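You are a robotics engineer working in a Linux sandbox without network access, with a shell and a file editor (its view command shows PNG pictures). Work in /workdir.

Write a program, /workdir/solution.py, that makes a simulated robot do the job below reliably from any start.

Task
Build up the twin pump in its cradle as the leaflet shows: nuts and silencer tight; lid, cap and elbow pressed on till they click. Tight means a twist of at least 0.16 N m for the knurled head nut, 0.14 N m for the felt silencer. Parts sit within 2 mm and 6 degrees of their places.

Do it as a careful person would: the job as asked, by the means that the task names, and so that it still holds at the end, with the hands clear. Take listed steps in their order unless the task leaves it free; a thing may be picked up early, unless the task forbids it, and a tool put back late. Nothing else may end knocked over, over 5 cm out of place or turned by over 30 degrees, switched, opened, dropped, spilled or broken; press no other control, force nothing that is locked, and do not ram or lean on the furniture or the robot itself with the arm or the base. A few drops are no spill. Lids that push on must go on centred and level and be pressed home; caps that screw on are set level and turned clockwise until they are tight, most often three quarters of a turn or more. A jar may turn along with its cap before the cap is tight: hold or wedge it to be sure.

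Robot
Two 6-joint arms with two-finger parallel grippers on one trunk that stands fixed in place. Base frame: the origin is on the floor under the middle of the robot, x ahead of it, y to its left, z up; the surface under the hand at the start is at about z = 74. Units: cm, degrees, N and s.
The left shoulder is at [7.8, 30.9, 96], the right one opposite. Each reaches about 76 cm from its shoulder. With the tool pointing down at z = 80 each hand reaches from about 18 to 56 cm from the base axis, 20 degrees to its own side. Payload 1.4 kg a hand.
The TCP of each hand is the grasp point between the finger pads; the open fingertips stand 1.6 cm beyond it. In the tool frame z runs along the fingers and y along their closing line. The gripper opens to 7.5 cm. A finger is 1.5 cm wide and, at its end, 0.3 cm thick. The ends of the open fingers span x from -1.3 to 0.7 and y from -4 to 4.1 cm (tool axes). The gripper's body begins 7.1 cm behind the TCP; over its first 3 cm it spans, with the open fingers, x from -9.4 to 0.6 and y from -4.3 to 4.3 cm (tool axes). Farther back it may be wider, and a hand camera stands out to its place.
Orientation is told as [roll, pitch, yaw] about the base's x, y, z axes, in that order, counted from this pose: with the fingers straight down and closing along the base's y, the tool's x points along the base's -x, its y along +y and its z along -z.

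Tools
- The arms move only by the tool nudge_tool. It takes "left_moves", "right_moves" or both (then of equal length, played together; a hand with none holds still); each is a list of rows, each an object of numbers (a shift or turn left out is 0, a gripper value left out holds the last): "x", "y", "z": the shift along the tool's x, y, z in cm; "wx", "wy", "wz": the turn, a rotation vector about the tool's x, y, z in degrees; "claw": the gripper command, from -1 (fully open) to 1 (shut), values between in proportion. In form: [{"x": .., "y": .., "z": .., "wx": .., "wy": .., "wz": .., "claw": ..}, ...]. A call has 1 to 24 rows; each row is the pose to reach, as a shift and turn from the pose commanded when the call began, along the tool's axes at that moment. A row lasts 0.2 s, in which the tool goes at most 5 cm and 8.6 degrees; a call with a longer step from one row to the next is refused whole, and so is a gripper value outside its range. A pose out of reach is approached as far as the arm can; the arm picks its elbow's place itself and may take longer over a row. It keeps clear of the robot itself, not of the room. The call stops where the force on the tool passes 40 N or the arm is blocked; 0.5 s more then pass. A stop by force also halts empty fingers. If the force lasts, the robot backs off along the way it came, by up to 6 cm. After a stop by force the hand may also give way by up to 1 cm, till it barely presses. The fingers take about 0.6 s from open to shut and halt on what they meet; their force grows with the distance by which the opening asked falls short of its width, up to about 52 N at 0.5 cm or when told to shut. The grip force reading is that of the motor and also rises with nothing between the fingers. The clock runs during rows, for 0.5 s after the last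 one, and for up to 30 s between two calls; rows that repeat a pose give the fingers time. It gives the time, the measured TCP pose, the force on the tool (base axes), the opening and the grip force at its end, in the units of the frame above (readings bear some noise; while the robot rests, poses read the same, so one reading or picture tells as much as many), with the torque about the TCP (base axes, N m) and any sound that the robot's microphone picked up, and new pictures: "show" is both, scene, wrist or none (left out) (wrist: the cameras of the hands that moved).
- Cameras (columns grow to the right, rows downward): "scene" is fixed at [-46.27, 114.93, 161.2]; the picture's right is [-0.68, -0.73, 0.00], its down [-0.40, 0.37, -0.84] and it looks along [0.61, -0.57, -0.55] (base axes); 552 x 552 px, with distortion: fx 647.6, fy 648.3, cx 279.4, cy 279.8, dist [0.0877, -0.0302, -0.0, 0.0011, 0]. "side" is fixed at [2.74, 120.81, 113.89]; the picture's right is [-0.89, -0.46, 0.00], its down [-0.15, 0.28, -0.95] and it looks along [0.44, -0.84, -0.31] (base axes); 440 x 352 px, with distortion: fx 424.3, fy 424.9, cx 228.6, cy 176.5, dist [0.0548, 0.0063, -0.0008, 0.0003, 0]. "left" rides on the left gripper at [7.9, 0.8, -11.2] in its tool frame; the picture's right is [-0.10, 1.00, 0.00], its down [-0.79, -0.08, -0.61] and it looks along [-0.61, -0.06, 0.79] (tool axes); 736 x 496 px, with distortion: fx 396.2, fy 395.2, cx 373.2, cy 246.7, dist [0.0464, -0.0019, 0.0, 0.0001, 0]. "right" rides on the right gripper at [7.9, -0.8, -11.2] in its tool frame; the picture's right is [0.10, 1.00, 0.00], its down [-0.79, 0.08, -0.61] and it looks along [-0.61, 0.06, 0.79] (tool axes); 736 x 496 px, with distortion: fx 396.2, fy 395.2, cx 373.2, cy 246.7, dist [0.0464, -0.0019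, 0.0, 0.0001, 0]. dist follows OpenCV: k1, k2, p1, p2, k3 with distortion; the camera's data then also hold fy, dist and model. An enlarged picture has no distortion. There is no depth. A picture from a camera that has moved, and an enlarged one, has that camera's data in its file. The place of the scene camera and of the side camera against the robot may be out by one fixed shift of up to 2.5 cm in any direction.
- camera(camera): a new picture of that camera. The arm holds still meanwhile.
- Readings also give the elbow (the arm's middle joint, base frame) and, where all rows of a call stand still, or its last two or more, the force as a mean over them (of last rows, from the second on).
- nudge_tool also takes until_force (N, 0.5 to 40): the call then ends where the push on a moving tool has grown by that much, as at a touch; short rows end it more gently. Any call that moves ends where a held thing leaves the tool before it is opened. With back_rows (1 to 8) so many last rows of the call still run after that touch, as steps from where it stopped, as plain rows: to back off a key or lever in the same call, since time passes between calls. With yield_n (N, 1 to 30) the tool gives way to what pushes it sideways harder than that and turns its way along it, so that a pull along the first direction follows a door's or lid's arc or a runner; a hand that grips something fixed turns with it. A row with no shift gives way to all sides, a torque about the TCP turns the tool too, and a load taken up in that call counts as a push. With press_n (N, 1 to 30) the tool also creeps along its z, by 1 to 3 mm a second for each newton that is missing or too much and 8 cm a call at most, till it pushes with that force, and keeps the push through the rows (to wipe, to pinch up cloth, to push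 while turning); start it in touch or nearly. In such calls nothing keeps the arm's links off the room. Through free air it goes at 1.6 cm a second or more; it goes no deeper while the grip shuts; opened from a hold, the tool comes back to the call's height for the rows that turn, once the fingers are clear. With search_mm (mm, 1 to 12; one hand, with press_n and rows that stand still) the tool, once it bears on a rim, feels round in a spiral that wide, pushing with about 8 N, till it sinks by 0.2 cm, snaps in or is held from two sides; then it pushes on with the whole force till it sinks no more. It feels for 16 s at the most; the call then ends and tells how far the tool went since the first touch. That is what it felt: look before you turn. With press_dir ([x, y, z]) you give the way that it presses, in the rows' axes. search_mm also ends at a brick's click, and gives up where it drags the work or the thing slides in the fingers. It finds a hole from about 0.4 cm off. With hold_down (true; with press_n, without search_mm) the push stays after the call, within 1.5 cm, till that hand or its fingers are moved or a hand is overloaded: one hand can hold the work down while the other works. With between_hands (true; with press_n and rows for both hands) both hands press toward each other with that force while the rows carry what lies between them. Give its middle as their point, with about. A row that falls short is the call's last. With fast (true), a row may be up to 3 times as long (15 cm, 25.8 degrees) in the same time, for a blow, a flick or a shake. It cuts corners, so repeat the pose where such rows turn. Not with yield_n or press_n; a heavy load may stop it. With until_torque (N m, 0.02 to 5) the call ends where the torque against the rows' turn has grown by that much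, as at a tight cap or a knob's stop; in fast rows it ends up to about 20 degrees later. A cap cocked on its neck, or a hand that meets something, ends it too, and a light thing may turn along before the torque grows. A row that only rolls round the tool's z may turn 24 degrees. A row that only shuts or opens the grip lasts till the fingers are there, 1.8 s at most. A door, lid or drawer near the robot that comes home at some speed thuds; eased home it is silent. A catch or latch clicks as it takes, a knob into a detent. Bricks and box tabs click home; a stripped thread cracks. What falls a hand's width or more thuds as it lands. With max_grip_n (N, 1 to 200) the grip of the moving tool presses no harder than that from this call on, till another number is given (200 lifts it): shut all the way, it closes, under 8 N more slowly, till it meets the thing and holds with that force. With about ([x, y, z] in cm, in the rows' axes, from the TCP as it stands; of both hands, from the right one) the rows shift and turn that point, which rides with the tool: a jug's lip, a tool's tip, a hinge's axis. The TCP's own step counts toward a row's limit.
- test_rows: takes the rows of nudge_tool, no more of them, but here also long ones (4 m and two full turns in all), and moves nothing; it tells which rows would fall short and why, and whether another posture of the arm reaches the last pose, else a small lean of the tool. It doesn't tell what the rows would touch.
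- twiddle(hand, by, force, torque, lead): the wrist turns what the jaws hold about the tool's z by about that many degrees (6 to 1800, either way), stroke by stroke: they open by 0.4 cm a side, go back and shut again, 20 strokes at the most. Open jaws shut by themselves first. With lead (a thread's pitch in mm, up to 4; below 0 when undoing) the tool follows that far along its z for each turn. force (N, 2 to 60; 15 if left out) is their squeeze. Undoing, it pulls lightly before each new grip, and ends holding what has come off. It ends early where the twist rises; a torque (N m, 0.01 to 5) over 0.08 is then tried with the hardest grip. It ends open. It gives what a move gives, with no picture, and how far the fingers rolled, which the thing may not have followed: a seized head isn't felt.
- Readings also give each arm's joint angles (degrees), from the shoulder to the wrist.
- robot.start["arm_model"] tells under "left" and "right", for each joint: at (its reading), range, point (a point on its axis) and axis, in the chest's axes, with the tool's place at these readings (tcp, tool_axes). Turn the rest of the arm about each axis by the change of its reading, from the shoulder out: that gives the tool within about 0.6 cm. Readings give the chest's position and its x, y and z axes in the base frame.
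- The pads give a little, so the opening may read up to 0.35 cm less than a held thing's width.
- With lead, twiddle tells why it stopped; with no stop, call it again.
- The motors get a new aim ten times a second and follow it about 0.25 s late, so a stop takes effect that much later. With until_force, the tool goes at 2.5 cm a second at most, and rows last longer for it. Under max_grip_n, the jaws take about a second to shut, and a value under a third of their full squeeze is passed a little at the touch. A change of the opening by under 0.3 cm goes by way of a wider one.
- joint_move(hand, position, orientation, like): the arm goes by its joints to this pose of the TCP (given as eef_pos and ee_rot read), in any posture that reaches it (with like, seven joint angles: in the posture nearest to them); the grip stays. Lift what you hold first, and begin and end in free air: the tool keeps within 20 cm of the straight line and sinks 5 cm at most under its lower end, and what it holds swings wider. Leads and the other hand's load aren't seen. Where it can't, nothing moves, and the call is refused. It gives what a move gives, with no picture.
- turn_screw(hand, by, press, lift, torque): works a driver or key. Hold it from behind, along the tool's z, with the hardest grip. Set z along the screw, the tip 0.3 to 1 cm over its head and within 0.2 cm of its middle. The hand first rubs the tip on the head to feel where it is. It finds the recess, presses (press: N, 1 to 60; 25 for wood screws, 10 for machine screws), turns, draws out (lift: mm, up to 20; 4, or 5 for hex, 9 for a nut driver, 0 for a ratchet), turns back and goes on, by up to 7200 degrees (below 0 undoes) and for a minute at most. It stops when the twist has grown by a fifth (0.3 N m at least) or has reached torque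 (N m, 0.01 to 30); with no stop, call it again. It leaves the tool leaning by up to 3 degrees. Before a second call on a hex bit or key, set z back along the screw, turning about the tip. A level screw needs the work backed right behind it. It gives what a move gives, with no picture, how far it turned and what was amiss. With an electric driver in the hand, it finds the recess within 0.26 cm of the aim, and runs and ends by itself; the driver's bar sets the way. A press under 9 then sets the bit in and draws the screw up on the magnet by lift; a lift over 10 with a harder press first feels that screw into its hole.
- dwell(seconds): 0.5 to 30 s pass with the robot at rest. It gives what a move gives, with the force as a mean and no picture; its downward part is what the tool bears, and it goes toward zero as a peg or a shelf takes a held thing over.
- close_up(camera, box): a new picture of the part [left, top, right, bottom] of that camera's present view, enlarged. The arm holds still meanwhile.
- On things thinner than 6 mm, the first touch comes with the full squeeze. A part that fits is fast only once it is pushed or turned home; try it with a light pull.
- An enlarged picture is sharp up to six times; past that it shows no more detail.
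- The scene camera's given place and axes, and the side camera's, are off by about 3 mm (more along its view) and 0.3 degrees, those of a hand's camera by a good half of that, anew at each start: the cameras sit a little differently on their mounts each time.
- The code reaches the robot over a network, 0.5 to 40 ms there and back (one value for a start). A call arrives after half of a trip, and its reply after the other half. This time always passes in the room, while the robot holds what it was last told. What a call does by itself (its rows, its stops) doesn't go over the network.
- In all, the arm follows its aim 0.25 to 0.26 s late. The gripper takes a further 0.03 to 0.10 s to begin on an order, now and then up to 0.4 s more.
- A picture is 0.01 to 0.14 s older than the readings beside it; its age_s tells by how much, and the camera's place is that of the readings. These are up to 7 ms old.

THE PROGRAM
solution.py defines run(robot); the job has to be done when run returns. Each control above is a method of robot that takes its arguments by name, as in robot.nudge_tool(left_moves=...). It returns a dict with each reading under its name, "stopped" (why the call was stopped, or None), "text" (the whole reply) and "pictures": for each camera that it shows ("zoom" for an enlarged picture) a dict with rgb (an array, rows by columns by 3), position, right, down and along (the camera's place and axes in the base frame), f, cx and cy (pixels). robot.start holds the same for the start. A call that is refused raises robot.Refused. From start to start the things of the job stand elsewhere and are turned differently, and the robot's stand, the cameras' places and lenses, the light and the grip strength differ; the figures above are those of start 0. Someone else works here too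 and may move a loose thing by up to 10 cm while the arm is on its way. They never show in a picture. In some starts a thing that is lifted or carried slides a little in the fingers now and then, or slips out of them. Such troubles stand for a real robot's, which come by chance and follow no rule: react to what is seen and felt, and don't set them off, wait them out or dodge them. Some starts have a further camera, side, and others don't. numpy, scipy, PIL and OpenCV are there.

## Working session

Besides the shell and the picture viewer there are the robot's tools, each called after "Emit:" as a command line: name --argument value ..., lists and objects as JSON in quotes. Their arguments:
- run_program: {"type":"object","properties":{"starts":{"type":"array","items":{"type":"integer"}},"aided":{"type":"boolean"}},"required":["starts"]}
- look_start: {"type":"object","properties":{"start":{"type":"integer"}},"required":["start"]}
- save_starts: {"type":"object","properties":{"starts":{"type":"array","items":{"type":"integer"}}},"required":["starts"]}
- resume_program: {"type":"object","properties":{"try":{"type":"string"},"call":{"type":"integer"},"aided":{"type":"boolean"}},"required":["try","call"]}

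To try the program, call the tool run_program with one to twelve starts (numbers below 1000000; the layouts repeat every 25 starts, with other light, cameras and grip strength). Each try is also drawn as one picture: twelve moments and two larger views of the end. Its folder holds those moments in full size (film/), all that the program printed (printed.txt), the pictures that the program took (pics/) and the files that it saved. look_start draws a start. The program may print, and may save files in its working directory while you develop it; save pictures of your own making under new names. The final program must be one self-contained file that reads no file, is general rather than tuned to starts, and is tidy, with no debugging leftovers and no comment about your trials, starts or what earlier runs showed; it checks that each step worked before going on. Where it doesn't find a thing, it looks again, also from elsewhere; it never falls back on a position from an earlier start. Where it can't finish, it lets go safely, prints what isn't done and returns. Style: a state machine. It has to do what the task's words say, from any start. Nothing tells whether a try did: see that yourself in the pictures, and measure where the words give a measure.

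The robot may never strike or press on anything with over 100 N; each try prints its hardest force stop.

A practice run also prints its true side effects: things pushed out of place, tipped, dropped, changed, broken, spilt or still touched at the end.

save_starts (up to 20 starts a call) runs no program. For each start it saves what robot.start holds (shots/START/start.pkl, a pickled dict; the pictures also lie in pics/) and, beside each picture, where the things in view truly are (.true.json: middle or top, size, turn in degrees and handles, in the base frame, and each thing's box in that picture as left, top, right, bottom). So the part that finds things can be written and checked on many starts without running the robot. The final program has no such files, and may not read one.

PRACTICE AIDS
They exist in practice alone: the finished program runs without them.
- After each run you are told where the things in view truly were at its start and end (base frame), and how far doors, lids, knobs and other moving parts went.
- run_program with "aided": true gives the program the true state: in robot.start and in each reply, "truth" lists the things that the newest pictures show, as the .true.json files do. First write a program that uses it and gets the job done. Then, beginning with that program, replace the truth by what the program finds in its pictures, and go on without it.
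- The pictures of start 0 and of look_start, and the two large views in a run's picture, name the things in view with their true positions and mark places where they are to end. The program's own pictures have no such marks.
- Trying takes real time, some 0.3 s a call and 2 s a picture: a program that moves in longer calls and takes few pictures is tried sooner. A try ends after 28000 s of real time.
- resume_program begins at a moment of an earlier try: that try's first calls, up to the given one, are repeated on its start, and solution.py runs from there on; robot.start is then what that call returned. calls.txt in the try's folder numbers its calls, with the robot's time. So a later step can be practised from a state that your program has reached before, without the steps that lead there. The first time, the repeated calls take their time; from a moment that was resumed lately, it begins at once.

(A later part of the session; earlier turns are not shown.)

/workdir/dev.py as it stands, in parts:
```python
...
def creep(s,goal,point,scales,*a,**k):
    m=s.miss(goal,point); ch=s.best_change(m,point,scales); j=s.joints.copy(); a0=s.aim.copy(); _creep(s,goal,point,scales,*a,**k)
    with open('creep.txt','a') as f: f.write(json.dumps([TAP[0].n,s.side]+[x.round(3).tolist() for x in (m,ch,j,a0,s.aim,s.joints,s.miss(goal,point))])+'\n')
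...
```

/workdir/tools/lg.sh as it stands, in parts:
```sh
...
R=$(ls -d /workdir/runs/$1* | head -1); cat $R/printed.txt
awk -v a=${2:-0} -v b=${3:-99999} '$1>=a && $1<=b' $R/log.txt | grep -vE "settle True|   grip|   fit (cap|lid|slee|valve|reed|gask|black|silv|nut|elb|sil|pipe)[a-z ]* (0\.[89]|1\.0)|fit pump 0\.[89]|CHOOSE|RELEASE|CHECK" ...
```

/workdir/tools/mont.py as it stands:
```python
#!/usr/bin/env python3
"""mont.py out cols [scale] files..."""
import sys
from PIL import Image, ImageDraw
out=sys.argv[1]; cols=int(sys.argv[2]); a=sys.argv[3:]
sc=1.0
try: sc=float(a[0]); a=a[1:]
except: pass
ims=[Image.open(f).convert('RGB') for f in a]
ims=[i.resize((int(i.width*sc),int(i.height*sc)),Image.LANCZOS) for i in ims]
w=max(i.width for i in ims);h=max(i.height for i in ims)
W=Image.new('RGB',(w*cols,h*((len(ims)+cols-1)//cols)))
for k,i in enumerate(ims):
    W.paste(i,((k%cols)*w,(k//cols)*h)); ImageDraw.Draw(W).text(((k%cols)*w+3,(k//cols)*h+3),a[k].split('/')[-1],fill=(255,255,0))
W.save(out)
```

```bash
cd /workdir && grep -vE "settle True|fit |grip " runs/022_start2/log.txt | sed -E 's/ +/ /g; s/^ ?([0-9]+) [0-9.]+ /\1 /; s/\[ /[/g' | cut -c1-200 | head -120
```

```text
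858 yaws [-114.47 -104.47 -94.47 -84.47 -74.47 -64.47 -54.47 -44.47 -34.47 -24.47 -14.47 -4.47 5.53 15.53 25.53 35.53 45.53 55.53 65.53 75.53 85.53 95.53 105.53 115.53]
858 start [3.61 6.06 18.4 ] yaw 0.4 lag [0.08 0.12 -0.03 0.01 0.1 -0.02] W [1.04 -0.32 0.2 -0.02] tq 0.00 F [-5.7 -1. -2.4] w 1.99 53.30 
859 turn [3.54 5.79 18.38] yaw -54.4 lag [0.24 0.14 0.47 0.91 0.02 -0.46] W [-2.11 -0.23 -0.09 -0.17] tq 0.10 F [1.8 -0.1 0.5] w 1.96 52.90 
860 turn [3.37 5.78 18.4 ] yaw -109.4 lag [0.23 0.13 0.58 0.84 0.63 -0.51] W [-3.34 -0.06 -0.89 -0.18] tq 0.09 F [3.9 0.5 2.5] w 1.96 53.00 
861 turn [3.36 5.74 18.35] yaw -114.1 lag [0.01 1.74 0.13 0.36 0.54 -0.56] W [10.32 -0.19 0.38 -0.29] tq 0.13 F [-12.5 1.1 -2.3] w 1.96 53.40 
862 bear [0. 0. 0.] [3.45 5.88 17.92 -0.54 0.04 -114.14] [-4.5 -0.4 -1.8] 2
863 open [3.4 5.76 18.39] yaw -114.2 lag [0.02 -0. 0.19 -0.1 0.03 0. ] W [-2.09 0.02 -1.35 0.04] tq 0.00 F [-3.2 0. -2.5] w 3.56 0.00 
865 back [3.23 6.39 18.84] yaw 115.6 lag [0.26 -0.5 0.15 0.45 -0.48 0.62] W [-3.89 -1.09 0.31 0.19] tq -0.12 F [9.5 0.1 1.4] w 3.56 0.10 
866 NUT AT [3.37 6. 17.89] 0.62 0.93
868 shut [3.34 6.15 18.49] yaw 115.8 lag [0.19 1.12 0.14 -0.32 -0.41 0.38] W [5.04 -1.03 -1.61 -0.01] tq 0.02 F [-3.5 1.3 1.6] w 1.95 53.00 
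869 turn [3.57 6.17 18.49] yaw 61.2 lag [0.16 1.89 0.28 -0.55 -0.03 -0.71] W [8.28 -0.53 -2.91 -0.25] tq 0.08 F [-3.2 -0.3 2.5] w 1.95 53.40 
870 turn [3.71 5.96 18.49] yaw 6.1 lag [0.18 1.91 0.28 -0.39 0.01 -0.66] W [8.53 -0.76 -2.53 -0.2 ] tq 0.04 F [2.2 0.7 3.7] w 1.95 53.30 
871 turn [3.62 5.75 18.48] yaw -48.6 lag [0.31 0.25 0.61 0.92 0.23 -0.88] W [-2.84 -0.27 -0.86 -0.23] tq 0.12 F [3.5 -0.5 3.4] w 1.95 53.20 
872 turn [3.38 5.77 18.45] yaw -104.1 lag [0.38 0.05 0.91 0.46 1.01 -0.25] W [-7.81 -0.61 -3.85 -0.02] tq 0.14 F [7.9 -1.1 2.4] w 1.95 52.50 
873 turn [3.33 5.69 18.42] yaw -113.7 lag [0.18 1.9 0.16 0.33 0.83 -0.92] W [10.86 -0.63 0.11 -0.38] tq 0.09 F [-6.5 1.6 1.4] w 1.95 53.10 
874 bear [0. 0. 0.] [3.43 5.8 17.98 -0.73 -0.06 -113.8 ] [-1.9 -0.3 -0.5] 2
875 open [3.35 5.69 18.45] yaw -113.7 lag [0.1 0.11 -0.04 0.08 0.16 -0.03] W [1.18 -0.35 0.43 -0.04] tq 0.02 F [1.6 -0.5 0.3] w 3.55 0.20 
877 back [3.2 6.33 18.84] yaw 115.8 lag [0.22 -0.5 0.13 0.39 -0.41 0.43] W [-3.77 -0.88 0.27 0.15] tq -0.10 F [5.8 -0.2 1. ] w 3.55 0.10 
878 NUT AT [3.36 6. 17.82] 0.64 0.92
880 shut [3.33 6.18 18.48] yaw 115.8 lag [0.21 1.28 -0.07 -0.17 -0.41 0.23] W [8.39 -1.21 0.01 -0.08] tq -0.09 F [-0.3 0.6 2.7] w 1.94 53.00 
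881 turn [3.59 6.17 18.42] yaw 61.3 lag [0.15 1.81 0.46 -0.64 -0.06 -0.71] W [5.69 -0.34 -4.26 -0.23] tq 0.12 F [-3. 0.6 3.6] w 1.94 53.40 
882 turn [3.71 6. 18.41] yaw 6.3 lag [0.32 1.86 0.37 -0.47 0.24 -0.62] W [7.24 -1.18 -3.26 -0.19] tq 0.17 F [-5. 1. 2.5] w 1.93 53.00 
883 turn [3.6 5.75 18.41] yaw -48.7 lag [0.27 -0. 0.99 0.5 0.18 -0.71] W [-8.85 -0.02 -4.19 -0.08] tq 0.13 F [-6.2 -0.1 -2.1] w 1.93 53.30 
884 turn [3.36 5.67 18.41] yaw -103.9 lag [0.12 0.27 0.53 0.83 0.63 -0.67] W [-2. 0.31 -0.64 -0.23] tq 0.10 F [4.6 -0.2 2.2] w 1.93 53.50 
885 turn [3.34 5.8 18.36] yaw -114.0 lag [-0.07 1.59 0.68 -0.21 0.57 -0.59] W [3.06 0.32 -4.29 -0.13] tq 0.10 F [-12.1 0. 0.9] w 1.93 52.80 
886 bear [0. 0. 0.] [3.49 5.93 17.96 -0.53 -0.14 -113.92] [7. -0.6 3.2] 2
887 open [3.3 5.76 18.41] yaw -114.0 lag [-0.04 0.18 -0.11 0. 0.13 -0.05] W [2.26 0.04 0.67 -0.04] tq 0.04 F [-0.6 0.1 0.6] w 3.52 0.00 
889 back [3.26 6.39 18.69] yaw 115.8 lag [0.24 -0.44 -0.17 0.69 -0.51 0.47] W [0.05 -1.19 2.86 0.14] tq -0.07 F [7.9 -0.1 2.2] w 3.52 0.10 
890 NUT AT [3.37 6. 17.76] 0.70 0.93
892 shut [3.37 6.05 18.44] yaw 115.7 lag [0.12 1.4 -0.38 -0.08 -0.34 0.27] W [12.24 -1.1 1.98 -0.12] tq -0.02 F [-1.4 0.7 1.2] w 1.95 52.90 
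893 turn [3.54 6.03 18.45] yaw 61.0 lag [0.13 1.75 0.75 -0.98 0.28 -0.6 ] W [1.94 -0.12 -6.82 -0.2 ] tq 0.13 F [2.8 -0.3 5. ] w 1.95 53.10 
894 turn [3.64 5.97 18.41] yaw 6.4 lag [0.16 1.81 0.62 -0.89 -0.11 -1.02] W [3.72 -0.32 -5.83 -0.21] tq 0.12 F [-5.4 1.1 2.9] w 1.95 53.10 
895 turn [3.55 5.78 18.43] yaw -48.7 lag [0.31 0.29 0.64 0.7 0.16 -0.82] W [-3.28 -0.33 -1.65 -0.19] tq 0.15 F [6.1 -0.3 3.6] w 1.95 52.80 
896 turn [3.34 5.79 18.39] yaw -104.0 lag [0.21 0.05 0.96 0.37 0.59 -0.56] W [-8.35 0.11 -4.34 -0.06] tq 0.14 F [7.1 -0.1 2.2] w 1.95 52.90 
897 turn [3.35 5.91 18.33] yaw -113.7 lag [0.04 2.05 0.58 0.37 0.62 -0.77] W [7.83 -0. -2.14 -0.31] tq 0.11 F [-2. -0.4 4.3] w 1.95 53.50 
898 bear [0. 0. 0.] [3.42 6.03 17.93 -0.43 -0.24 -113.83] [-1.4 -0.9 -0.4] 2
899 open [3.26 5.83 18.33] yaw -113.8 lag [-0.07 0.08 -0.08 -0.12 0.06 -0.04] W [1.12 0.16 0.14 -0.01] tq 0.04 F [-0.1 -0.6 -1.5] w 3.56 0.00 
901 back [3.01 6.35 18.6 ] yaw 115.7 lag [0.2 -0.79 0.26 -0.03 -0.49 0.43] W [-7.56 -0.56 -1.65 0.16] tq -0.08 F [1. 0.1 -1.8] w 3.56 0.00 
902 NUT AT [3.37 5.99 17.7 ] 0.66 0.94
904 shut [3.32 6.21 18.2 ] yaw 115.8 lag [0.18 1.26 -0.08 0. -0.53 0.26] W [8.61 -1.17 0.46 -0.05] tq -0.04 F [-1.9 0.1 1.5] w 1.97 53.10 
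905 turn [3.6 6.24 18.19] yaw 61.4 lag [0.23 1.69 0.42 -0.52 0.05 -0.74] W [5.62 -0.61 -3.71 -0.23] tq 0.05 F [-1.9 0.4 4.2] w 1.97 53.10 
906 turn [3.78 5.98 18.18] yaw 6.4 lag [0.22 1.46 0.78 -0.66 0.01 -0.88] W [0.23 -0.39 -6.15 -0.15] tq 0.09 F [-7.3 -0.1 2.1] w 1.97 52.90 
907 turn [3.65 5.68 18.17] yaw -48.8 lag [0.18 -0.09 0.83 0.78 0.08 -0.86] W [-7.31 0.36 -2.48 -0.15] tq 0.08 F [1.9 -0.9 0.9] w 1.97 53.30 
908 turn [3.28 5.73 18.14] yaw -103.8 lag [0.31 -0.12 0.84 0.34 1.05 -0.6 ] W [-8.37 -0.23 -3.71 -0.05] tq 0.13 F [0.4 0.6 0.4] w 1.97 53.10 
909 turn [3.32 5.6 18.14] yaw -113.7 lag [-0.02 1.7 0.38 0.13 0.95 -1.07] W [7.14 0.26 -1.77 -0.33] tq 0.10 F [-0.9 -0.6 3.4] w 1.97 53.00 
910 bear [0. 0. 0.] [3.41 5.83 17.71 -0.7 0.1 -113.42] [2.7 -0.3 1.8] 2
911 open [3.33 5.67 18.16] yaw -113.4 lag [0.08 0.07 -0.02 0.03 0.14 -0.13] W [0.67 -0.24 0.19 -0.04] tq 0.00 F [2.8 0.9 1.5] w 3.55 0.10 
913 back [3.17 6.32 18.56] yaw 115.7 lag [0.28 -0.78 0.33 0.17 -0.28 0.55] W [-7.82 -0.91 -1.45 0.21] tq -0.09 F [1.4 1.3 -0.6] w 3.55 0.10 
914 NUT AT [3.37 6. 17.63] 0.76 0.95
918 shut [3.35 6.04 18.05] yaw 115.8 lag [0.09 -1.17 0.09 -0.42 -0.47 0.06] W [-8.94 0.13 -1.67 0.11] tq 0.00 F [3.6 -0.3 0.5] w 1.96 53.30 
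919 turn [3.53 6.08 18.04] yaw 61.3 lag [0.11 1.68 0.24 -0.49 0.1 -0.82] W [7.3 -0.27 -2.71 -0.26] tq 0.11 F [0. -1. 4.9] w 1.95 52.80 
920 turn [3.62 5.93 18. ] yaw 6.2 lag [0.1 1.4 0.75 -0.97 -0.13 -0.89] W [-0.4 0.03 -6.84 -0.14] tq 0.08 F [-0.7 0. 3.8] w 1.95 52.60 
921 turn [3.55 5.83 17.98] yaw -48.7 lag [0.29 -0.07 0.68 0.66 0.02 -0.71] W [-5.89 -0.17 -1.91 -0.14] tq 0.10 F [0.1 0.3 1.9] w 1.95 53.10 
922 turn [3.35 5.76 17.97] yaw -104.0 lag [0.13 -0.12 0.79 0.55 -0.28 -0.62] W [-7.45 0.42 -2.81 -0.1 ] tq 0.11 F [8.5 -0.4 3.4] w 1.95 53.90 
923 turn [3.37 5.87 17.95] yaw -113.6 lag [-0.02 1.42 0.77 -0.19 0.54 -0.94] W [1.1 0.4 -4.78 -0.17] tq 0.06 F [-3.5 -0.2 2.7] w 1.95 53.40 
924 bear [0. 0. 0.] [3.52 6.08 17.56 -0.27 0.03 -113.57] [5.6 0. 2.8] 2
925 open [3.29 5.86 17.92] yaw -113.6 lag [-0.03 0.06 -0.12 -0.04 0.07 -0.1 ] W [1.55 0.04 0.56 -0.03] tq 0.00 F [0.9 0. 0. ] w 3.51 0.00 
927 back [3.29 6.37 18.49] yaw 115.6 lag [0.22 -0.62 0.33 0.37 -0.56 0.54] W [-6.42 -0.79 -0.86 0.2 ] tq -0.13 F [5.5 0.6 0.6] w 3.51 0.10 
928 NUT AT [3.37 5.99 17.57] 0.78 0.95
930 shut [3.26 6.22 18.08] yaw 116.0 lag [0.14 1.14 0.15 0.39 -0.66 -0. ] W [6.33 -0.91 0.25 -0.04] tq -0.05 F [0. 0.2 2.2] w 1.96 52.90 
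931 turn [3.62 6.27 18.08] yaw 61.2 lag [0.23 1.48 0.79 -0.74 0.03 -0.35] W [0.2 -0.5 -6.42 -0.13] tq 0.08 F [-3. -1.4 2.8] w 1.96 52.70 
932 turn [3.78 6.02 18.06] yaw 6.4 lag [0.2 1.62 0.59 -0.5 -0.08 -0.72] W [3.48 -0.55 -4.62 -0.16] tq 0.14 F [-2.6 0.6 4. ] w 1.96 52.90 
933 turn [3.65 5.73 18.06] yaw -48.5 lag [0.25 -0.01 0.68 0.89 0.15 -0.81] W [-5.15 0.01 -1.29 -0.19] tq 0.08 F [5.5 0.3 3.9] w 1.96 52.70 
934 turn [3.34 5.6 18.01] yaw -103.6 lag [0.19 -0.49 1.38 0.05 0.27 -0.72] W [-16.39 0.54 -7.45 0.1 ] tq 0.08 F [7.4 -0.4 4. ] w 1.96 53.20 
935 turn [3.28 5.71 18.01] yaw -114.2 lag [-0.12 -0.29 1.08 0.2 0.74 -0.5 ] W [-11.84 1.34 -5.38 0.03] tq 0.09 F [5.3 -0.7 3.4] w 1.96 52.90 
936 bear [0. 0. 0.] [3.35 5.84 17.58 -0.46 0.07 -114.22] [-6.4 -0.2 -2. ] 2
937 open [3.3 5.74 18.05] yaw -114.2 lag [0.03 0.13 -0.17 0.19 0.16 -0. ] W [2.75 -0.16 1.45 -0.07] tq 0.04 F [1.3 -0.9 0.2] w 3.58 0.00 
939 back [3.17 6.29 18.48] yaw 115.6 lag [0.16 -0.81 0.44 0.07 -0.5 0.45] W [-9.18 -0.35 -2.33 0.2 ] tq -0.14 F [12.1 -0.2 2.7] w 3.58 0.00 
940 NUT AT [3.39 5.98 17.52] 0.78 0.95
943 shut [3.3 6.23 18.13] yaw 115.7 lag [0.11 -0.98 -0.25 -0.16 0.31 0.23] W [-3.95 -0.24 0.95 0.06] tq 0.05 F [5.5 -0.8 -0.8] w 1.97 52.50 
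944 turn [3.6 6.21 18.06] yaw 61.3 lag [0.15 1.69 0.56 -0.72 -0.16 -0.9 ] W [3.88 -0.17 -5.07 -0.26] tq 0.13 F [-7. 1. 2.6] w 1.97 52.90 
945 turn [3.75 5.96 18.07] yaw 6.0 lag [0.15 1.53 0.85 -0.79 -0.1 -0.74] W [-0.2 -0.18 -6.89 -0.12] tq 0.10 F [-3.7 -0.3 2.5] w 1.97 53.10 
946 turn [3.66 5.7 18.07] yaw -48.7 lag [0.22 -0.06 0.94 0.71 0.12 -1.02] W [-8.25 0.33 -3.2 -0.16] tq 0.09 F [6.7 0. 4.4] w 1.97 52.80 
947 turn [3.31 5.66 18.02] yaw -104.0 lag [0.26 -0.09 0.88 0.35 0.31 -0.48] W [-8.53 -0.12 -3.89 -0.02] tq 0.05 F [1.9 0.6 1.4] w 1.97 52.80 
948 turn [3.34 5.8 18.02] yaw -113.6 lag [0.18 1.51 0.8 -0.29 0.99 -0.86] W [1.09 -0.35 -5.25 -0.15] tq 0.14 F [-9.6 -0.8 2.1] w 1.97 52.90 
949 bear [0. 0. 0.] [3.42 5.93 17.61 -0.76 0.18 -113.67] [-0.5 -0.2 1.5] 2
950 open [3.33 5.76 18.06] yaw -113.7 lag [0.05 0.21 -0.21 0.14 0.16 0.02] W [3.55 -0.3 1.53 -0.07] tq 0.00 F [-1.8 0. -0.8] w 3.58 0.00 
952 back [3.28 6.38 18.34] yaw 115.8 lag [0.31 -0.87 0.31 0.37 -0.39 0.44] W [-7.86 -0.99 -0.75 0.2 ] tq -0.01 F [-4.2 0.6 -1.8] w 3.58 0.00 
953 NUT AT [3.38 5.98 17.46] 0.70 0.95
955 shut [3.27 6.18 17.77] yaw 115.8 lag [0.17 0.94 0.1 0.56 -0.71 0.21] W [5.82 -1.09 0.91 0.01] tq -0.03 F [0.1 0.8 2.1] w 1.94 53.20 
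956 turn [3.58 6.21 17.78] yaw 61.3 lag [0.17 1.37 0.54 -0.65 -0.04 -0.84] W [2.15 -0.18 -4.79 -0.22] tq 0.08 F [-2.2 0.2 1.5] w 1.94 53.20 
957 turn [3.75 5.96 17.73] yaw 6.1 lag [0.15 1.43 0.67 -0.61 -0.08 -0.77] W [1.21 -0.25 -5.44 -0.14] tq 0.07 F [-0.6 0.4 4.3] w 1.94 53.10 
958 turn [3.64 5.73 17.75] yaw -48.5 lag [0.24 0.02 0.61 0.96 0.13 -1.03] W [-4.12 0.11 -0.67 -0.24] tq 0.11 F [3. 0.1 1.4] w 1.94 53.40 
959 turn [3.32 5.62 17.68] yaw -103.9 lag [0.21 -0.36 1.1 0.25 0.27 -0.62] W [-12.33 0.3 -5.19 0.03] tq 0.09 F [5. -0.4 2.2] w 1.94 52.80 
960 turn [3.24 5.58 17.69] yaw -114.2 lag [-0.23 -0.1 0.81 0.41 0.79 -0.74] W [-7.57 1.72 -3.22 -0.1 ] tq 0.11 F [1. 0.8 1.9] w 1.94 52.50 
961 bear [0. 0. 0.] [3.39 5.9 17.25 -0.71 -0.12 -113.98] [0.5 -0.3 0.5] 2
962 open [3.34 5.74 17.7 ] yaw -114.0 lag [0.15 -0.08 0.16 0.01 0.25 0.13] W [-2.05 -0.44 -0.81 0.05] tq 0.00 F [1. -0.7 0.1] w 3.53 0.00 
964 back [3.26 6.37 18.07] yaw 115.7 lag [0.24 -0.85 0.35 0.3 -0.48 0.46] W [-8.1 -0.75 -1.05 0.2 ] tq -0.08 F [6.2 0.8 0.4] w 3.53 0.00 
965 NUT AT [3.4 5.98 17.4 ] 0.66 0.95
969 shut [3.28 6.13 17.84] yaw 115.6 lag [0.1 0.47 -0.12 -0.3 0.52 -0.62] W [3.55 -0.15 -0.22 -0.18] tq 0.05 F [-7.5 1.3 0. ] w 1.98 52.90 
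970 turn [3.58 6.19 17.82] yaw 61.2 lag [0.15 1.79 0.12 -0.29 -0.07 -0.89] W [9.51 -0.53 -1.54 -0.28] tq 0.08 F [2. 0.5 3.9] w 1.98 53.00 
971 turn [3.7 6. 17.8] yaw 5.9 lag [0.17 1.65 0.41 -0.46 -0.1 -0.62] W [5.53 -0.6 -3.56 -0.16] tq 0.11 F [-2.7 0.8 5.7] w 1.98 53.10 
972 turn [3.59 5.74 17.78] yaw -48.9 lag [0.29 0.03 0.52 0.9 0.2 -0.83] W [-3.34 -0.19 -0.36 -0.21] tq 0.11 F [7.4 -0.5 3.2] w 1.98 53.20 
973 turn [3.33 5.8 17.77] yaw -103.7 lag [0.33 -0.16 0.85 0.46 0.88 -0.81] W [-8.38 -0.17 -3.3 -0.11] tq 0.16 F [5.9 -1.2 2.4] w 1.98 52.60 
974 turn [3.36 5.64 17.76] yaw -113.6 lag [0.12 1.51 0.69 -0.05 0.84 -1.15] W [2.64 -0.02 -3.99 -0.25] tq 0.15 F [0.4 0.3 3.3] w 1.98 52.80 
975 bear [0. 0. 0.] [3.45 5.8 17.33 -0.53 0.2 -113.48] [3.7 0.1 1.1] 2
976 open [3.36 5.6 17.76] yaw -113.6 lag [0.01 -0.06 0.17 -0.12 0.1 -0.08] W [-2.23 0.07 -1.24 0.03] tq -0.01 F [1.7 0.4 -0.3] w 3.57 0.10 
978 back [3.26 6.46 18.23] yaw 115.9 lag [0.45 -0.74 0.33 0.28 -0.35 0.48] W [-7.31 -1.52 -1.04 0.2 ] tq -0.15 F [12.8 -1. 2.6] w 3.57 0.00 
979 NUT AT [3.37 6. 17.32] 0.91 0.96
983 shut [3.27 6.04 18.07] yaw 115.5 lag [0.15 -1.3 0.12 -0.33 0.79 0.37] W [-9.89 -0.1 -1.62 0.14] tq 0.00 F [0.9 0.4 0.2] w 1.94 52.70 
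984 turn [3.53 6.1 18.08] yaw 64.4 lag [-0.05 0.17 -0.24 0.21 0.02 -0.01] W [3.78 -0.03 1.92 -0.03] tq -0.01 F [-0.8 -0.1 0.1] w 1.94 52.50 stopped in row 9 (left hand): the torque grew by the amount 
985 tighten [3.53 6.11 18.07] yaw 64.2 lag [-0.04 0.15 -0.25 0.25 0.03 -0.6 ] W [3.84 0.18 2.06 -0.13] tq 0.10 F [1.2 -0.5 1.3] w 1.94 53.10 
986 tighten [3.52 6.06 18.08] yaw 63.9 lag [-0.13 0.21 -0.3 0.31 -0.05 -1.18] W [4.78 0.66 2.52 -0.23] tq 0.11 F [-0.6 -0.1 -0.1] w 1.94 53.30 
987 tighten [3.52 6.07 18.07] yaw 63.6 lag [-0.09 0.14 -0.23 0.3 0.05 -1.64] W [3.67 0.78 2.09 -0.3 ] tq 0.22 F [-4.8 1. -0.2] w 1.94 53.30 
988 tighten [3.52 6.07 18.07] yaw 63.1 lag [-0.09 0.11 -0.16 0.31 0.07 -1.94] W [2.84 0.95 1.75 -0.34] tq 0.25 F [-2. 0.1 0.1] w 1.93 52.70 
989 tighten [3.52 6. 18.07] yaw 62.3 lag [-0.16 0.16 -0.26 0.52 0.13 -2.09] W [4.53 1.1 2.89 -0.36] tq 0.36 F [-5. -0.1 -0.3] w 1.93 53.40 
990 tighten [3.47 6.06 18.07] yaw 61.8 lag [-0.13 0.16 -0.26 0.5 0.11 -2.27] W [4.56 1.09 2.86 -0.39] tq 0.25 F [-7.7 -0.1 0.5] w 1.93 53.10 
991 tighten [3.49 6.1 18.06] yaw 60.8 lag [-0.09 0.18 -0.31 0.73 0.2 -2.02] W [5.51 0.78 3.76 -0.35] tq 0.27 F [-8.1 -0.9 0.6] w 1.93 52.80 
992 tighten [3.51 6.09 18.07] yaw 60.0 lag [-0.12 0.08 -0.13 0.73 0.23 -2.04] W [3.16 0.98 2.78 -0.32] tq 0.27 F [-2.9 -1.2 -0.3] w 1.93 52.50 
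993 tighten [3.53 6.11 18.1 ] yaw 59.2 lag [-0.1 0.23 -0.31 1.07 0.28 -2. ] W [6.44 0.7 4.72 -0.33] tq 0.25 F [3. -1.2 0.8] w 1.93 52.60 
994 tighten [3.48 6.08 18.07] yaw 58.4 lag [-0.15 0.07 -0.12 0.88 0.29 -2.17] W [3.3 1.1 3.14 -0.33] tq 0.26 F [-7.6 -1. -0.3] w 1.93 53.30 
995 tighten [3.49 6.05 18.08] yaw 57.7 lag [-0.18 0.1 -0.14 1.03 0.37 -2.29] W [3.87 1.21 3.64 -0.35] tq 0.26 F [-2.3 -0.8 0.6] w 1.93 53.00 
996 tighten [3.5 6.09 18.1 ] yaw 57.0 lag [-0.16 0.19 -0.25 1.26 0.38 -2.36] W [5.91 1.05 4.89 -0.36] tq 0.26 F [0.1 -0.3 0.8] w 1.93 53.50 
997 tighten [3.51 6.12 18.09] yaw 56.2 lag [-0.15 0.12 -0.17 1.33 0.42 -2.34] W [4.82 1.05 4.63 -0.34] tq 0.27 F [-0.3 -0.9 0.4] w 1.93 53.10 
998 tighten [3.52 6.13 18.09] yaw 55.5 lag [-0.14 0.17 -0.25 1.51 0.52 -2.42] W [6.29 0.96 5.6 -0.36] tq 0.26 F [-0.3 -1. 0.4] w 1.93 52.90 
999 bear [0. 0. 0.] [3.46 5.99 17.63 -0.53 0.2 55.57] [0.9 -0.1 0.2] 2
1000 open [3.57 6.17 18.08] yaw 55.7 lag [0.04 -0.01 0. 0.11 0.19 -0.05] W [0.09 -0.15 0.27 -0. ] tq -0.03 F [-1.2 0.2 -0.2] w 3.54 0.10 
1001 back [3.36 6.28 18.06] yaw 115.5 lag [0.15 -1.11 0.52 0.37 -0.55 0.55] W [-11.31 -0.32 -1.81 0.26] tq -0.09 F [3.3 -0.7 0.4] w 3.54 0.20 
1002 NUT AT [3.38 5.98 17.27] 1.04 0.95
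```

```bash
cd /workdir && for s in 3 13 21 6; do echo == $s; R=runs/021_start$s; awk '/-> drag|no plan/ {f=1} f' $R/log.txt | grep -vE "settle True|scan|fit other|fit pump|fit [a-z ]* 0\.[89]" | sed -E 's/ +/ /g; s/^ ?([0-9]+) [0-9.]+ /\1 /' | cut -c1-170 | tail -52; done
```

```text
== 3
55 left black head at [73.9 57. ] tilt 60 cost 8.1 -> drag [-9.7 2.6] 43.38 [0.53 0.92 2.67] [-0.66 0.56 -0.5 ]
60 fit black head 0.24 228 [-0.59 0.02 -0.22 -0.18 0.38 1.02]
63 sink 0.40 -0.51 [74.19 58.36 78.72] [-2.8 -0.2 1.6] 0
64 bear [-0. -0. -3.] [73.8 58.27 77.69] [10.3 4. -1.1] 0
66 bear [0. 0. 0.] [62.94 60.29 75.15] [ 2.7 1.8 -2.3] 0
68 fit black head 0.23 228 [ 3.33 -3.17 0.14 -0.24 0.06 7.13]
72 DRAGGED black head [-9.66 2.59 0. ] [-10.4 1.87 0. ] 0.00 choose False
72 left black head at [73.8 57. ] tilt 60 cost 8.1 -> drag [-9.7 2.6] 44.02 [0.52 0.91 2.67] [-0.66 0.56 -0.5 ]
81 sink 0.40 -0.04 [73.69 58.27 77.61] [-9.8 -3.9 3.7] 0
82 sink 0.40 0.20 [73.65 58.34 77.41] [0.4 0.3 1.6] 0
83 sink 0.40 0.76 [73.57 58.29 76.65] [0.6 0.1 2. ] 0
84 sink 0.15 0.03 [73.6 58.29 76.62] [-4.9 -1.5 2.5] 0
85 bear [-0. -0. -3.] [73.52 58.32 76.56] [-8.3 -3.3 6.3] 0
87 bear [0. 0. 0.] [63.94 59.89 74.86] [-5.5 -2.8 1.6] 0
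89 fit black head 0.31 228 [ 1.98 -0.94 0.21 0.04 -0.31 3.13]
91 DRAGGED black head [-9.66 2.59 0. ] [-9.12 1.45 -0.02] -0.10 choose False
91 left valve plate at [65.8 19.2] tilt 30 cost 2.5 -> drag [0. 7.] 8.58 [-0.08 -3.98 0.56] [-0.38 0.32 -0.87]
96 fit valve plate 0.11 178 [-0.53 0.01 -0. -0.03 0.04 1.53]
101 sink 0.40 0.42 [66.92 14.82 75.57] [-6.5 2.5 2.3] 0
102 sink 0.40 -2.24 [68.25 14.47 77.81] [-2.1 1.9 2.3] 0
103 bear [-0. -0. -3.] [68.81 14.43 79.53] [-6.1 1.1 11.1] 0
105 bear [0. 0. 0.] [69.15 21.51 79.15] [ 0.6 0.2 -0.9] 0
107 fit valve plate 0.19 153 [-0.04 0.07 0.01 -0.07 -0.05 -0.43]
111 DRAGGED valve plate [0. 7. 0.] [0.04 6.61 0. ] 0.00 choose False
111 left valve plate at [63.6 19.8] tilt 15 cost 2.9 -> drag [2.6 9.7] 7.40 [-1.14 -4.17 0.21] [ 0. 0.26 -0.97]
113 fit valve plate 0.07 176 [-1.35 -0.69 0.02 0.01 -0. -0.13]
115 choose
== 13
60 left black head at [63. 51.9] tilt 30 cost 1.3 -> drag [-10. 0.] 86.63 [ 0.13 -4.14 1.79] [-0.21 0.45 -0.87]
68 sink 0.40 0.67 [66.48 51.43 76.21] [ 6.6 3.9 -0.1] 0
69 sink 0.27 0.27 [66.66 51.44 75.94] [10.5 3.9 -0.3] 0
70 sink 0.15 0.07 [66.62 51.4 75.87] [-6.6 -1.9 1.2] 0
71 sink 0.15 -0.03 [66.63 51.4 75.9 ] [-2.7 0.1 1.6] 0
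72 bear [-0. -0. -3.] [66.7 51.4 75.7] [-0.6 0.6 1.7] 0
74 bear [0. 0. 0.] [59.1 49.9 76.44] [ 5.6 2. -1.5] 0
76 DRAGGED black head [-10. 0. 0.] [-7.19 -0.03 -0. ] -19.51 choose True
76 left nut at [72.8 59.6] tilt 60 cost 6.0 -> drag [-9.7 2.6] -0.00 [ 2.01 -0.57 1.92] [-0.37 0.78 -0.5 ]
83 sink 0.40 0.88 [74.47 58.54 76.09] [-0.9 -0.2 2. ] 0
84 sink 0.15 0.13 [74.43 58.51 75.96] [4.8 2.2 0.1] 0
85 sink 0.15 0.16 [74.41 58.55 75.8 ] [0.8 0.7 0.5] 0
86 sink 0.15 -0.02 [74.46 58.49 75.81] [ 8.6 4.3 -0.8] 0
87 sink 0.15 0.01 [74.47 58.44 75.8 ] [ 6.2 3.1 -1.8] 0
88 bear [-0. -0. -3.] [74.55 58.25 75.6 ] [-17.7 -7.7 7.2] 0
90 bear [0. 0. 0.] [65.64 59.31 74.84] [ 2.9 2. -2.6] 0
92 fit nut 0.01 116 [-0.1 0.04 -0.02 0.01 0.04 -0. ]
96 DRAGGED nut [-9.66 2.59 0. ] [-8.47 1.12 0.01] 0.00 choose False
96 left nut at [72.3 60. ] tilt 60 cost 5.9 -> drag [-9.7 2.6] 0.00 [ 2.01 -0.56 1.92] [-0.37 0.78 -0.5 ]
105 sink 0.40 1.26 [74.08 59.38 76.03] [5.1 3.2 1. ] 0
106 sink 0.15 0.00 [74.06 59.39 76.03] [ 5.9 2. -0.2] 0
107 sink 0.15 -0.01 [74.07 59.37 76.03] [2.8 1.1 1.5] 0
108 bear [-0. -0. -3.] [74.08 59.32 75.87] [ 2.7 -0.1 3. ] 0
110 bear [0. 0. 0.] [64.89 60.45 74.87] [-2.1 -1.4 1.1] 0
112 fit nut 0.03 117 [ 0.24 -0.07 -0.01 -0.05 0.01 0. ]
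115 DRAGGED nut [-9.66 2.59 0. ] [-8.72 1.1 0. ] 0.00 choose False
115 left reed valve at [56.4 24.8] tilt 15 cost -0.1 -> drag [-0.8 2.9] 96.40 [-3.15 -0.91 0.21] [-0. -0.26 -0.97]
121 sink 0.40 0.55 [57.54 21.64 74.96] [1.5 0.5 3.4] 0
122 sink 0.40 0.48 [57.43 21.67 74.48] [-6. 0.1 2.3] 0
123 sink 0.16 0.23 [57.5 21.6 74.25] [4.7 0.9 0.4] 0
124 sink 0.15 0.02 [57.49 21.61 74.23] [4. 1. 2.7] 0
125 sink 0.15 -0.01 [57.5 21.62 74.24] [4.3 0.4 2.4] 0
126 bear [-0. -0. -3.] [57.52 21.66 74.2 ] [6.3 0.1 3.7] 0
128 bear [0. 0. 0.] [57.02 22.77 74.29] [-14.8 -0.1 1.1] 0
130 DRAGGED reed valve [-0.78 2.9 0. ] [-0.37 0.81 0.01] 1.57 choose True
130 left reed valve at [56.1 25.6] tilt 0 cost -0.5 -> drag [0. 3.] 98.23 [-3.1 0.43 0.06] [-0. -0. -1.]
137 sink 0.40 0.92 [55.61 22.29 74.19] [ 5.9 -0.3 0.6] 0
138 sink 0.15 0.02 [55.58 22.3 74.17] [ 0.9 -0.4 0. ] 0
139 sink 0.15 -0.00 [55.58 22.3 74.17] [0.1 0.7 0.4] 0
140 bear [-0. -0. -3.] [55.49 22.45 74.01] [5.6 0.1 3.1] 0
142 bear [0. 0. 0.] [55.5 24.07 74.12] [-2.1 -1.4 0.4] 0
144 DRAGGED reed valve [0. 3. 0.] [0.01 1.45 0. ] -0.96 choose True
== 21
41 left black head at [67.9 56.8] tilt 50 cost 3.6 -> drag [-10. 0.] -31.84 [5.01 3.06 2.33] [-0. 0.77 -0.64]
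49 sink 0.40 0.84 [73.36 56.66 76.73] [-9.9 -4. 4.2] 0
50 sink 0.23 0.03 [73.47 56.65 76.71] [0.7 0. 2.2] 0
51 sink 0.21 0.04 [73.5 56.62 76.67] [1.6 1.6 2.4] 0
52 bear [-0. -0. -3.] [73.55 56.52 76.58] [-4.5 -1.4 4.7] 0
54 bear [0. 0. 0.] [64.16 56.38 76.93] [-3.9 -1.1 0.8] 0
56 fit black head 0.21 209 [ 1.37 3.61 0.05 0.21 -0.03 -2.96]
58 DRAGGED black head [-10. 0. 0.] [-9.02 -0.19 -0. ] 0.02 choose False
58 left black head at [66.5 56.9] tilt 45 cost 3.8 -> drag [-10. 0.] -36.50 [4.65 3.37 2.21] [ 0. 0.71 -0.71]
64 sink 0.40 -0.15 [72.36 56.57 77.59] [11.1 5.8 -0.8] 0
65 sink 0.40 0.70 [72.3 56.53 76.89] [6.1 2.6 0.1] 0
66 sink 0.40 0.27 [72.28 56.5 76.63] [-1.8 -0.2 2.2] 0
67 sink 0.24 0.25 [72.53 56.51 76.37] [-3. -0.3 2. ] 0
68 bear [-0. -0. -3.] [72.55 56.65 76.34] [10.1 4.6 1.3] 0
70 bear [0. 0. 0.] [63.49 56.77 77.02] [-1.9 -0.1 0.5] 0
72 fit black head 0.19 201 [ 0.99 4.12 0.05 0.37 0.07 -0.22]
74 DRAGGED black head [-10. 0. 0.] [-8.92 0.18 -0. ] -0.09 choose False
== 6
72 left black head at [71.3 63.7] tilt 60 cost 6.2 -> drag [-7.1 -7.1] 28.34 [0.62 1.21 2.67] [-0.66 -0.56 -0.5 ]
76 choose
```

```bash
cd /workdir
for s in 3 13 21 6; do echo == $s; awk '/^#/ {c=$1} /out of reach|stopped|blocked/ {print c, $0}' runs/021_start$s/texts.txt | cut -c1-190; done; ./py tools/mont.py /tmp/m.png 3 0.62 runs/021_start3/ov/0058*head.jpg runs/021_start3/ov/0060*head.jpg runs/021_start3/ov/0094*plate.jpg runs/021_start3/ov/0096*plate.jpg runs/021_start21/ov/0046*head.jpg runs/021_start21/ov/0056*head.jpg  runs/021_start6/ov/007[3-6]*head.jpg runs/021_start13/ov/0080*nut.jpg; ls runs/021_start3/ov | tail -22 | tr '\n' ' '; ls runs/021_start6/ov | tail -4; tail -5 runs/021_start6/log.txt
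```

```text
== 3
== 13
== 21
== 6
0042_pump.jpg 0044_pump.jpg 0047_pump.jpg 0051_pump.jpg 0053_pump.jpg 0055_pump.jpg 0058_black_head.jpg 0060_black_head.jpg 0068_black_head.jpg 0070_pump.jpg 0072_pump.jpg 0074_black_head.jpg 0076_black_head.jpg 0089_black_head.jpg 0091_pump.jpg 0094_valve_plate.jpg 0096_valve_plate.jpg 0107_valve_plate.jpg 0109_pump.jpg 0111_pump.jpg 0113_valve_plate.jpg 0115_pump.jpg 0068_pump.jpg
0072_pump.jpg
0074_black_head.jpg
0076_pump.jpg
  72  148.3 left black head at [71.3 63.7] tilt 60 cost 6.2 -> drag [-7.1 -7.1] 28.34 [0.62 1.21 2.67] [-0.66 -0.56 -0.5 ]
  74  154.9    fit black head 0.98 52 [-0.34 -0.19 -0.38 -0.21  0.28 -0.51]
  76  159.2    fit pump 0.00 0 [0. 0. 0. 0. 0. 0.]
  76  159.2    scan 20
  76  159.2 chooseTraceback (most recent call last):
  File "/workdir/tools/mont.py", line 9, in <module>
    ims=[Image.open(f).convert('RGB') for f in a]
         ~~~~~~~~~~^^^
    fp = builtins.open(filename, "rb")
FileNotFoundError: [Errno 2] No such file or directory: 'runs/021_start21/ov/0046*head.jpg'
```

View /tmp/m.png

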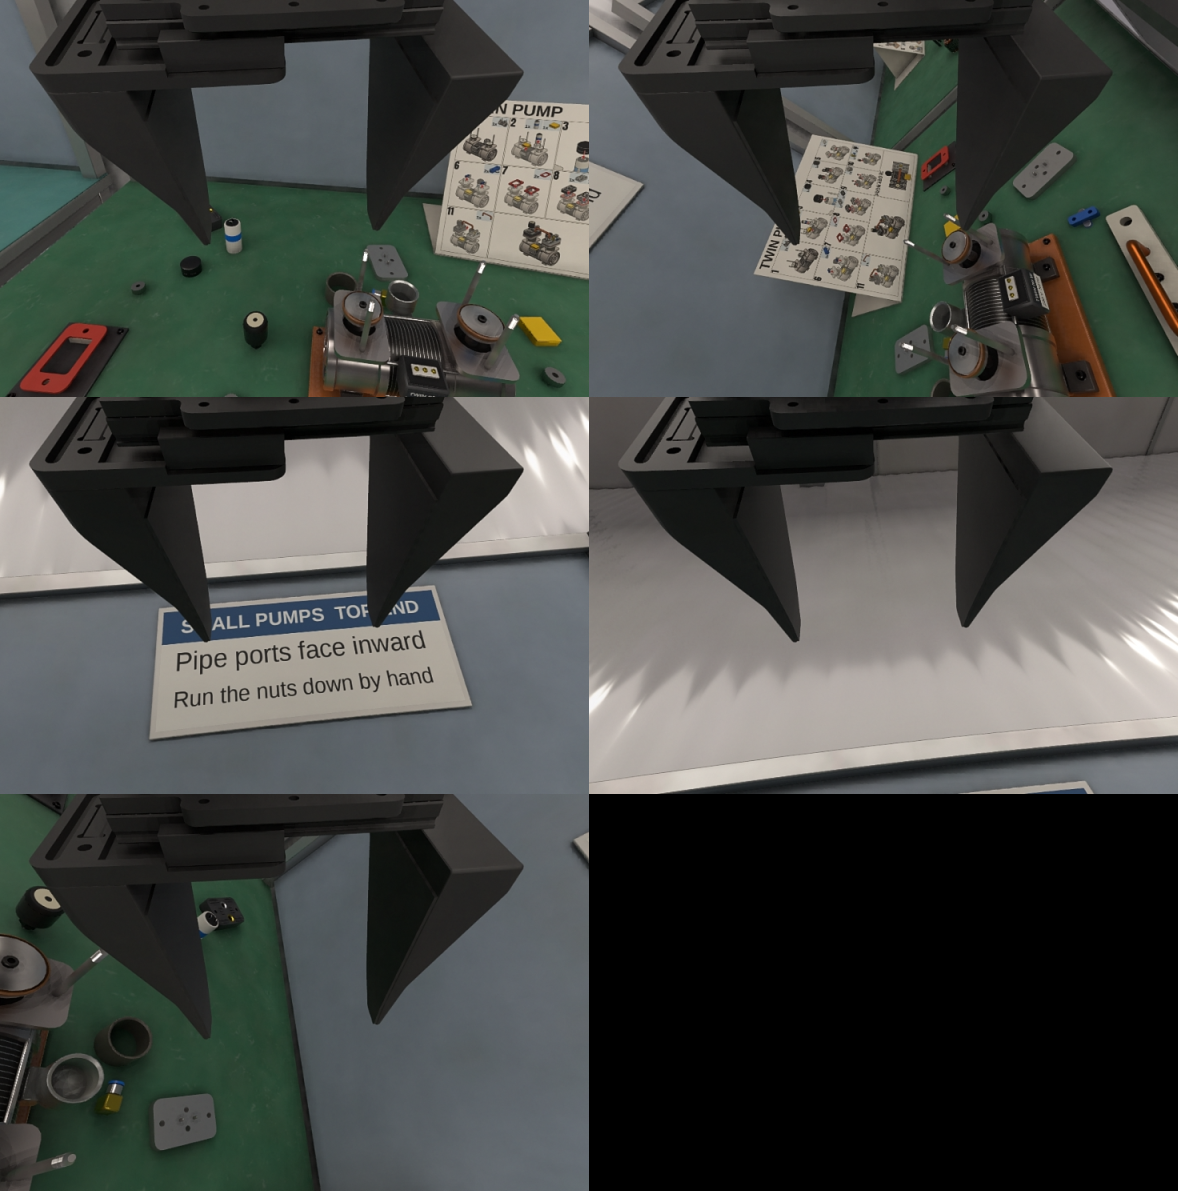

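```bash
cd /workdir && rm /tmp/m.png; ./py tools/mont.py /tmp/m.png 3 0.55 runs/021_start3/ov/0058*head.jpg runs/021_start3/ov/0060*head.jpg runs/021_start3/ov/0094*plate.jpg runs/021_start3/ov/0096*plate.jpg runs/021_start3/ov/0107*plate.jpg  runs/021_start6/ov/0074*head.jpg && echo ok; awk '$1>=56 && $1<=64 || $1>=92 && $1<=103' runs/021_start3/log.txt | sed -E 's/ +/ /g' | cut -c1-150; ./py - <<'E'
import json,numpy as np
np.set_printoptions(precision=2,suppress=True,linewidth=200)
for l in open('runs/021_start3/creep.txt'):
    r=json.loads(l)
    if r[0] in(61,62,97,98,99,100): print(r[0],'miss',np.array(r[2]),'ch',np.array(r[3]),'j',np.array(r[4]),'lag0',np.array(r[5])-r[4],'lag1',np.array(r[6])-r[7],'moved',np.array(r[7])-r[4])
E
```

```text
ok
 58 121.6 fit black head 0.92 187 [ 0.13 -0.13 -0.15 0.42 0.27 -0.45]
 60 123.7 fit black head 0.24 228 [-0.59 0.02 -0.22 -0.18 0.38 1.02]
 62 125.8 settle True [-0.01 -0.1 -0.33 0.04 1.11 -0.13]
 63 126.5 sink 0.40 -0.51 [74.19 58.36 78.72] [-2.8 -0.2 1.6] 0
 64 127.7 bear [-0. -0. -3.] [73.8 58.27 77.69] [10.3 4. -1.1] 0
 94 178.4 fit valve plate 0.99 127 [ 0.39 -0.51 0.21 -0.2 0.01 -0.32]
 96 180.4 fit valve plate 0.11 178 [-0.53 0.01 -0. -0.03 0.04 1.53]
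 100 183.9 settle True [ 0.09 -0.12 -0.22 0.01 0.26 -0.28]
 101 184.7 sink 0.40 0.42 [66.92 14.82 75.57] [-6.5 2.5 2.3] 0
 102 185.4 sink 0.40 -2.24 [68.25 14.47 77.81] [-2.1 1.9 2.3] 0
 103 186.4 bear [-0. -0. -3.] [68.81 14.43 79.53] [-6.1 1.1 11.1] 0
61 miss [ 0.5  -0.23 -0.28  0.2  -1.24 -0.23] ch [ 0.    0.    1.94 -3.72 -1.18  0.51] j [-23.33  84.31  28.76  11.23  77.2  -50.43] lag0 [ 0.24 -0.75  2.2  -2.14  0.31 -0.36] lag1 [ 0.13 -0.25  1.02 -1.46 -0.18  0.48] moved [ 0.11 -0.5   3.06 -4.3  -1.49  0.49]
62 miss [ 0.07  0.3  -0.02  0.52  0.67  0.86] ch [ 0.    0.    0.   -0.44  0.8   0.  ] j [-23.22  83.81  31.82   6.93  75.71 -49.93] lag0 [ 0.13 -0.25  1.02 -1.46 -0.18  0.48] lag1 [ 0.15 -0.38  1.51 -1.96  0.41  0.22] moved [-0.02  0.12 -0.49 -0.31  1.09  0.26]
97 miss [ 0.5  -0.36 -1.31 -0.26 -0.61 -0.28] ch [ 0.    0.    3.31 -4.46 -0.74  0.  ] j [ 12.31  80.86  20.24  59.21  71.7  -80.22] lag0 [ 0.2   4.99 -7.67  3.06  0.22  0.31] lag1 [ 0.08  1.76 -0.54  1.1  -0.08  0.24] moved [ 0.11  3.23 -0.36 -4.44 -1.07  0.06]
98 miss [-0.23  0.3   1.15  0.97  0.68  0.21] ch [ 0.    0.   -2.84  3.54  0.76  0.  ] j [ 12.42  84.08  19.88  54.77  70.63 -80.15] lag0 [ 0.08  1.76 -0.54  1.1  -0.08  0.24] lag1 [  0.1    4.07 -10.89   6.74   0.69   0.26] moved [-0.02 -2.31  2.78 -1.1   0.67 -0.02]
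99 miss [-0.4   0.12  0.22  0.59  1.4  -0.02] ch [ 0.    0.   -0.83  1.81  0.1   0.  ] j [ 12.4   81.78  22.66  53.68  71.3  -80.17] lag0 [  0.1    4.07 -10.89   6.74   0.69   0.26] lag1 [ 0.04  4.19 -9.41  5.38  0.31  0.18] moved [ 0.07 -0.12 -1.97  2.46  0.44  0.08]
100 miss [-0.24  0.07 -0.68  0.15  1.09 -0.16] ch [0.   0.68 0.   0.   0.   0.  ] j [ 12.47  81.66  20.69  56.13  71.74 -80.09] lag0 [ 0.04  4.19 -9.41  5.38  0.31  0.18] lag1 [  0.11   4.92 -10.8    5.61   0.35   0.15] moved [-0.07 -0.32  1.39 -0.23 -0.04  0.03]
```

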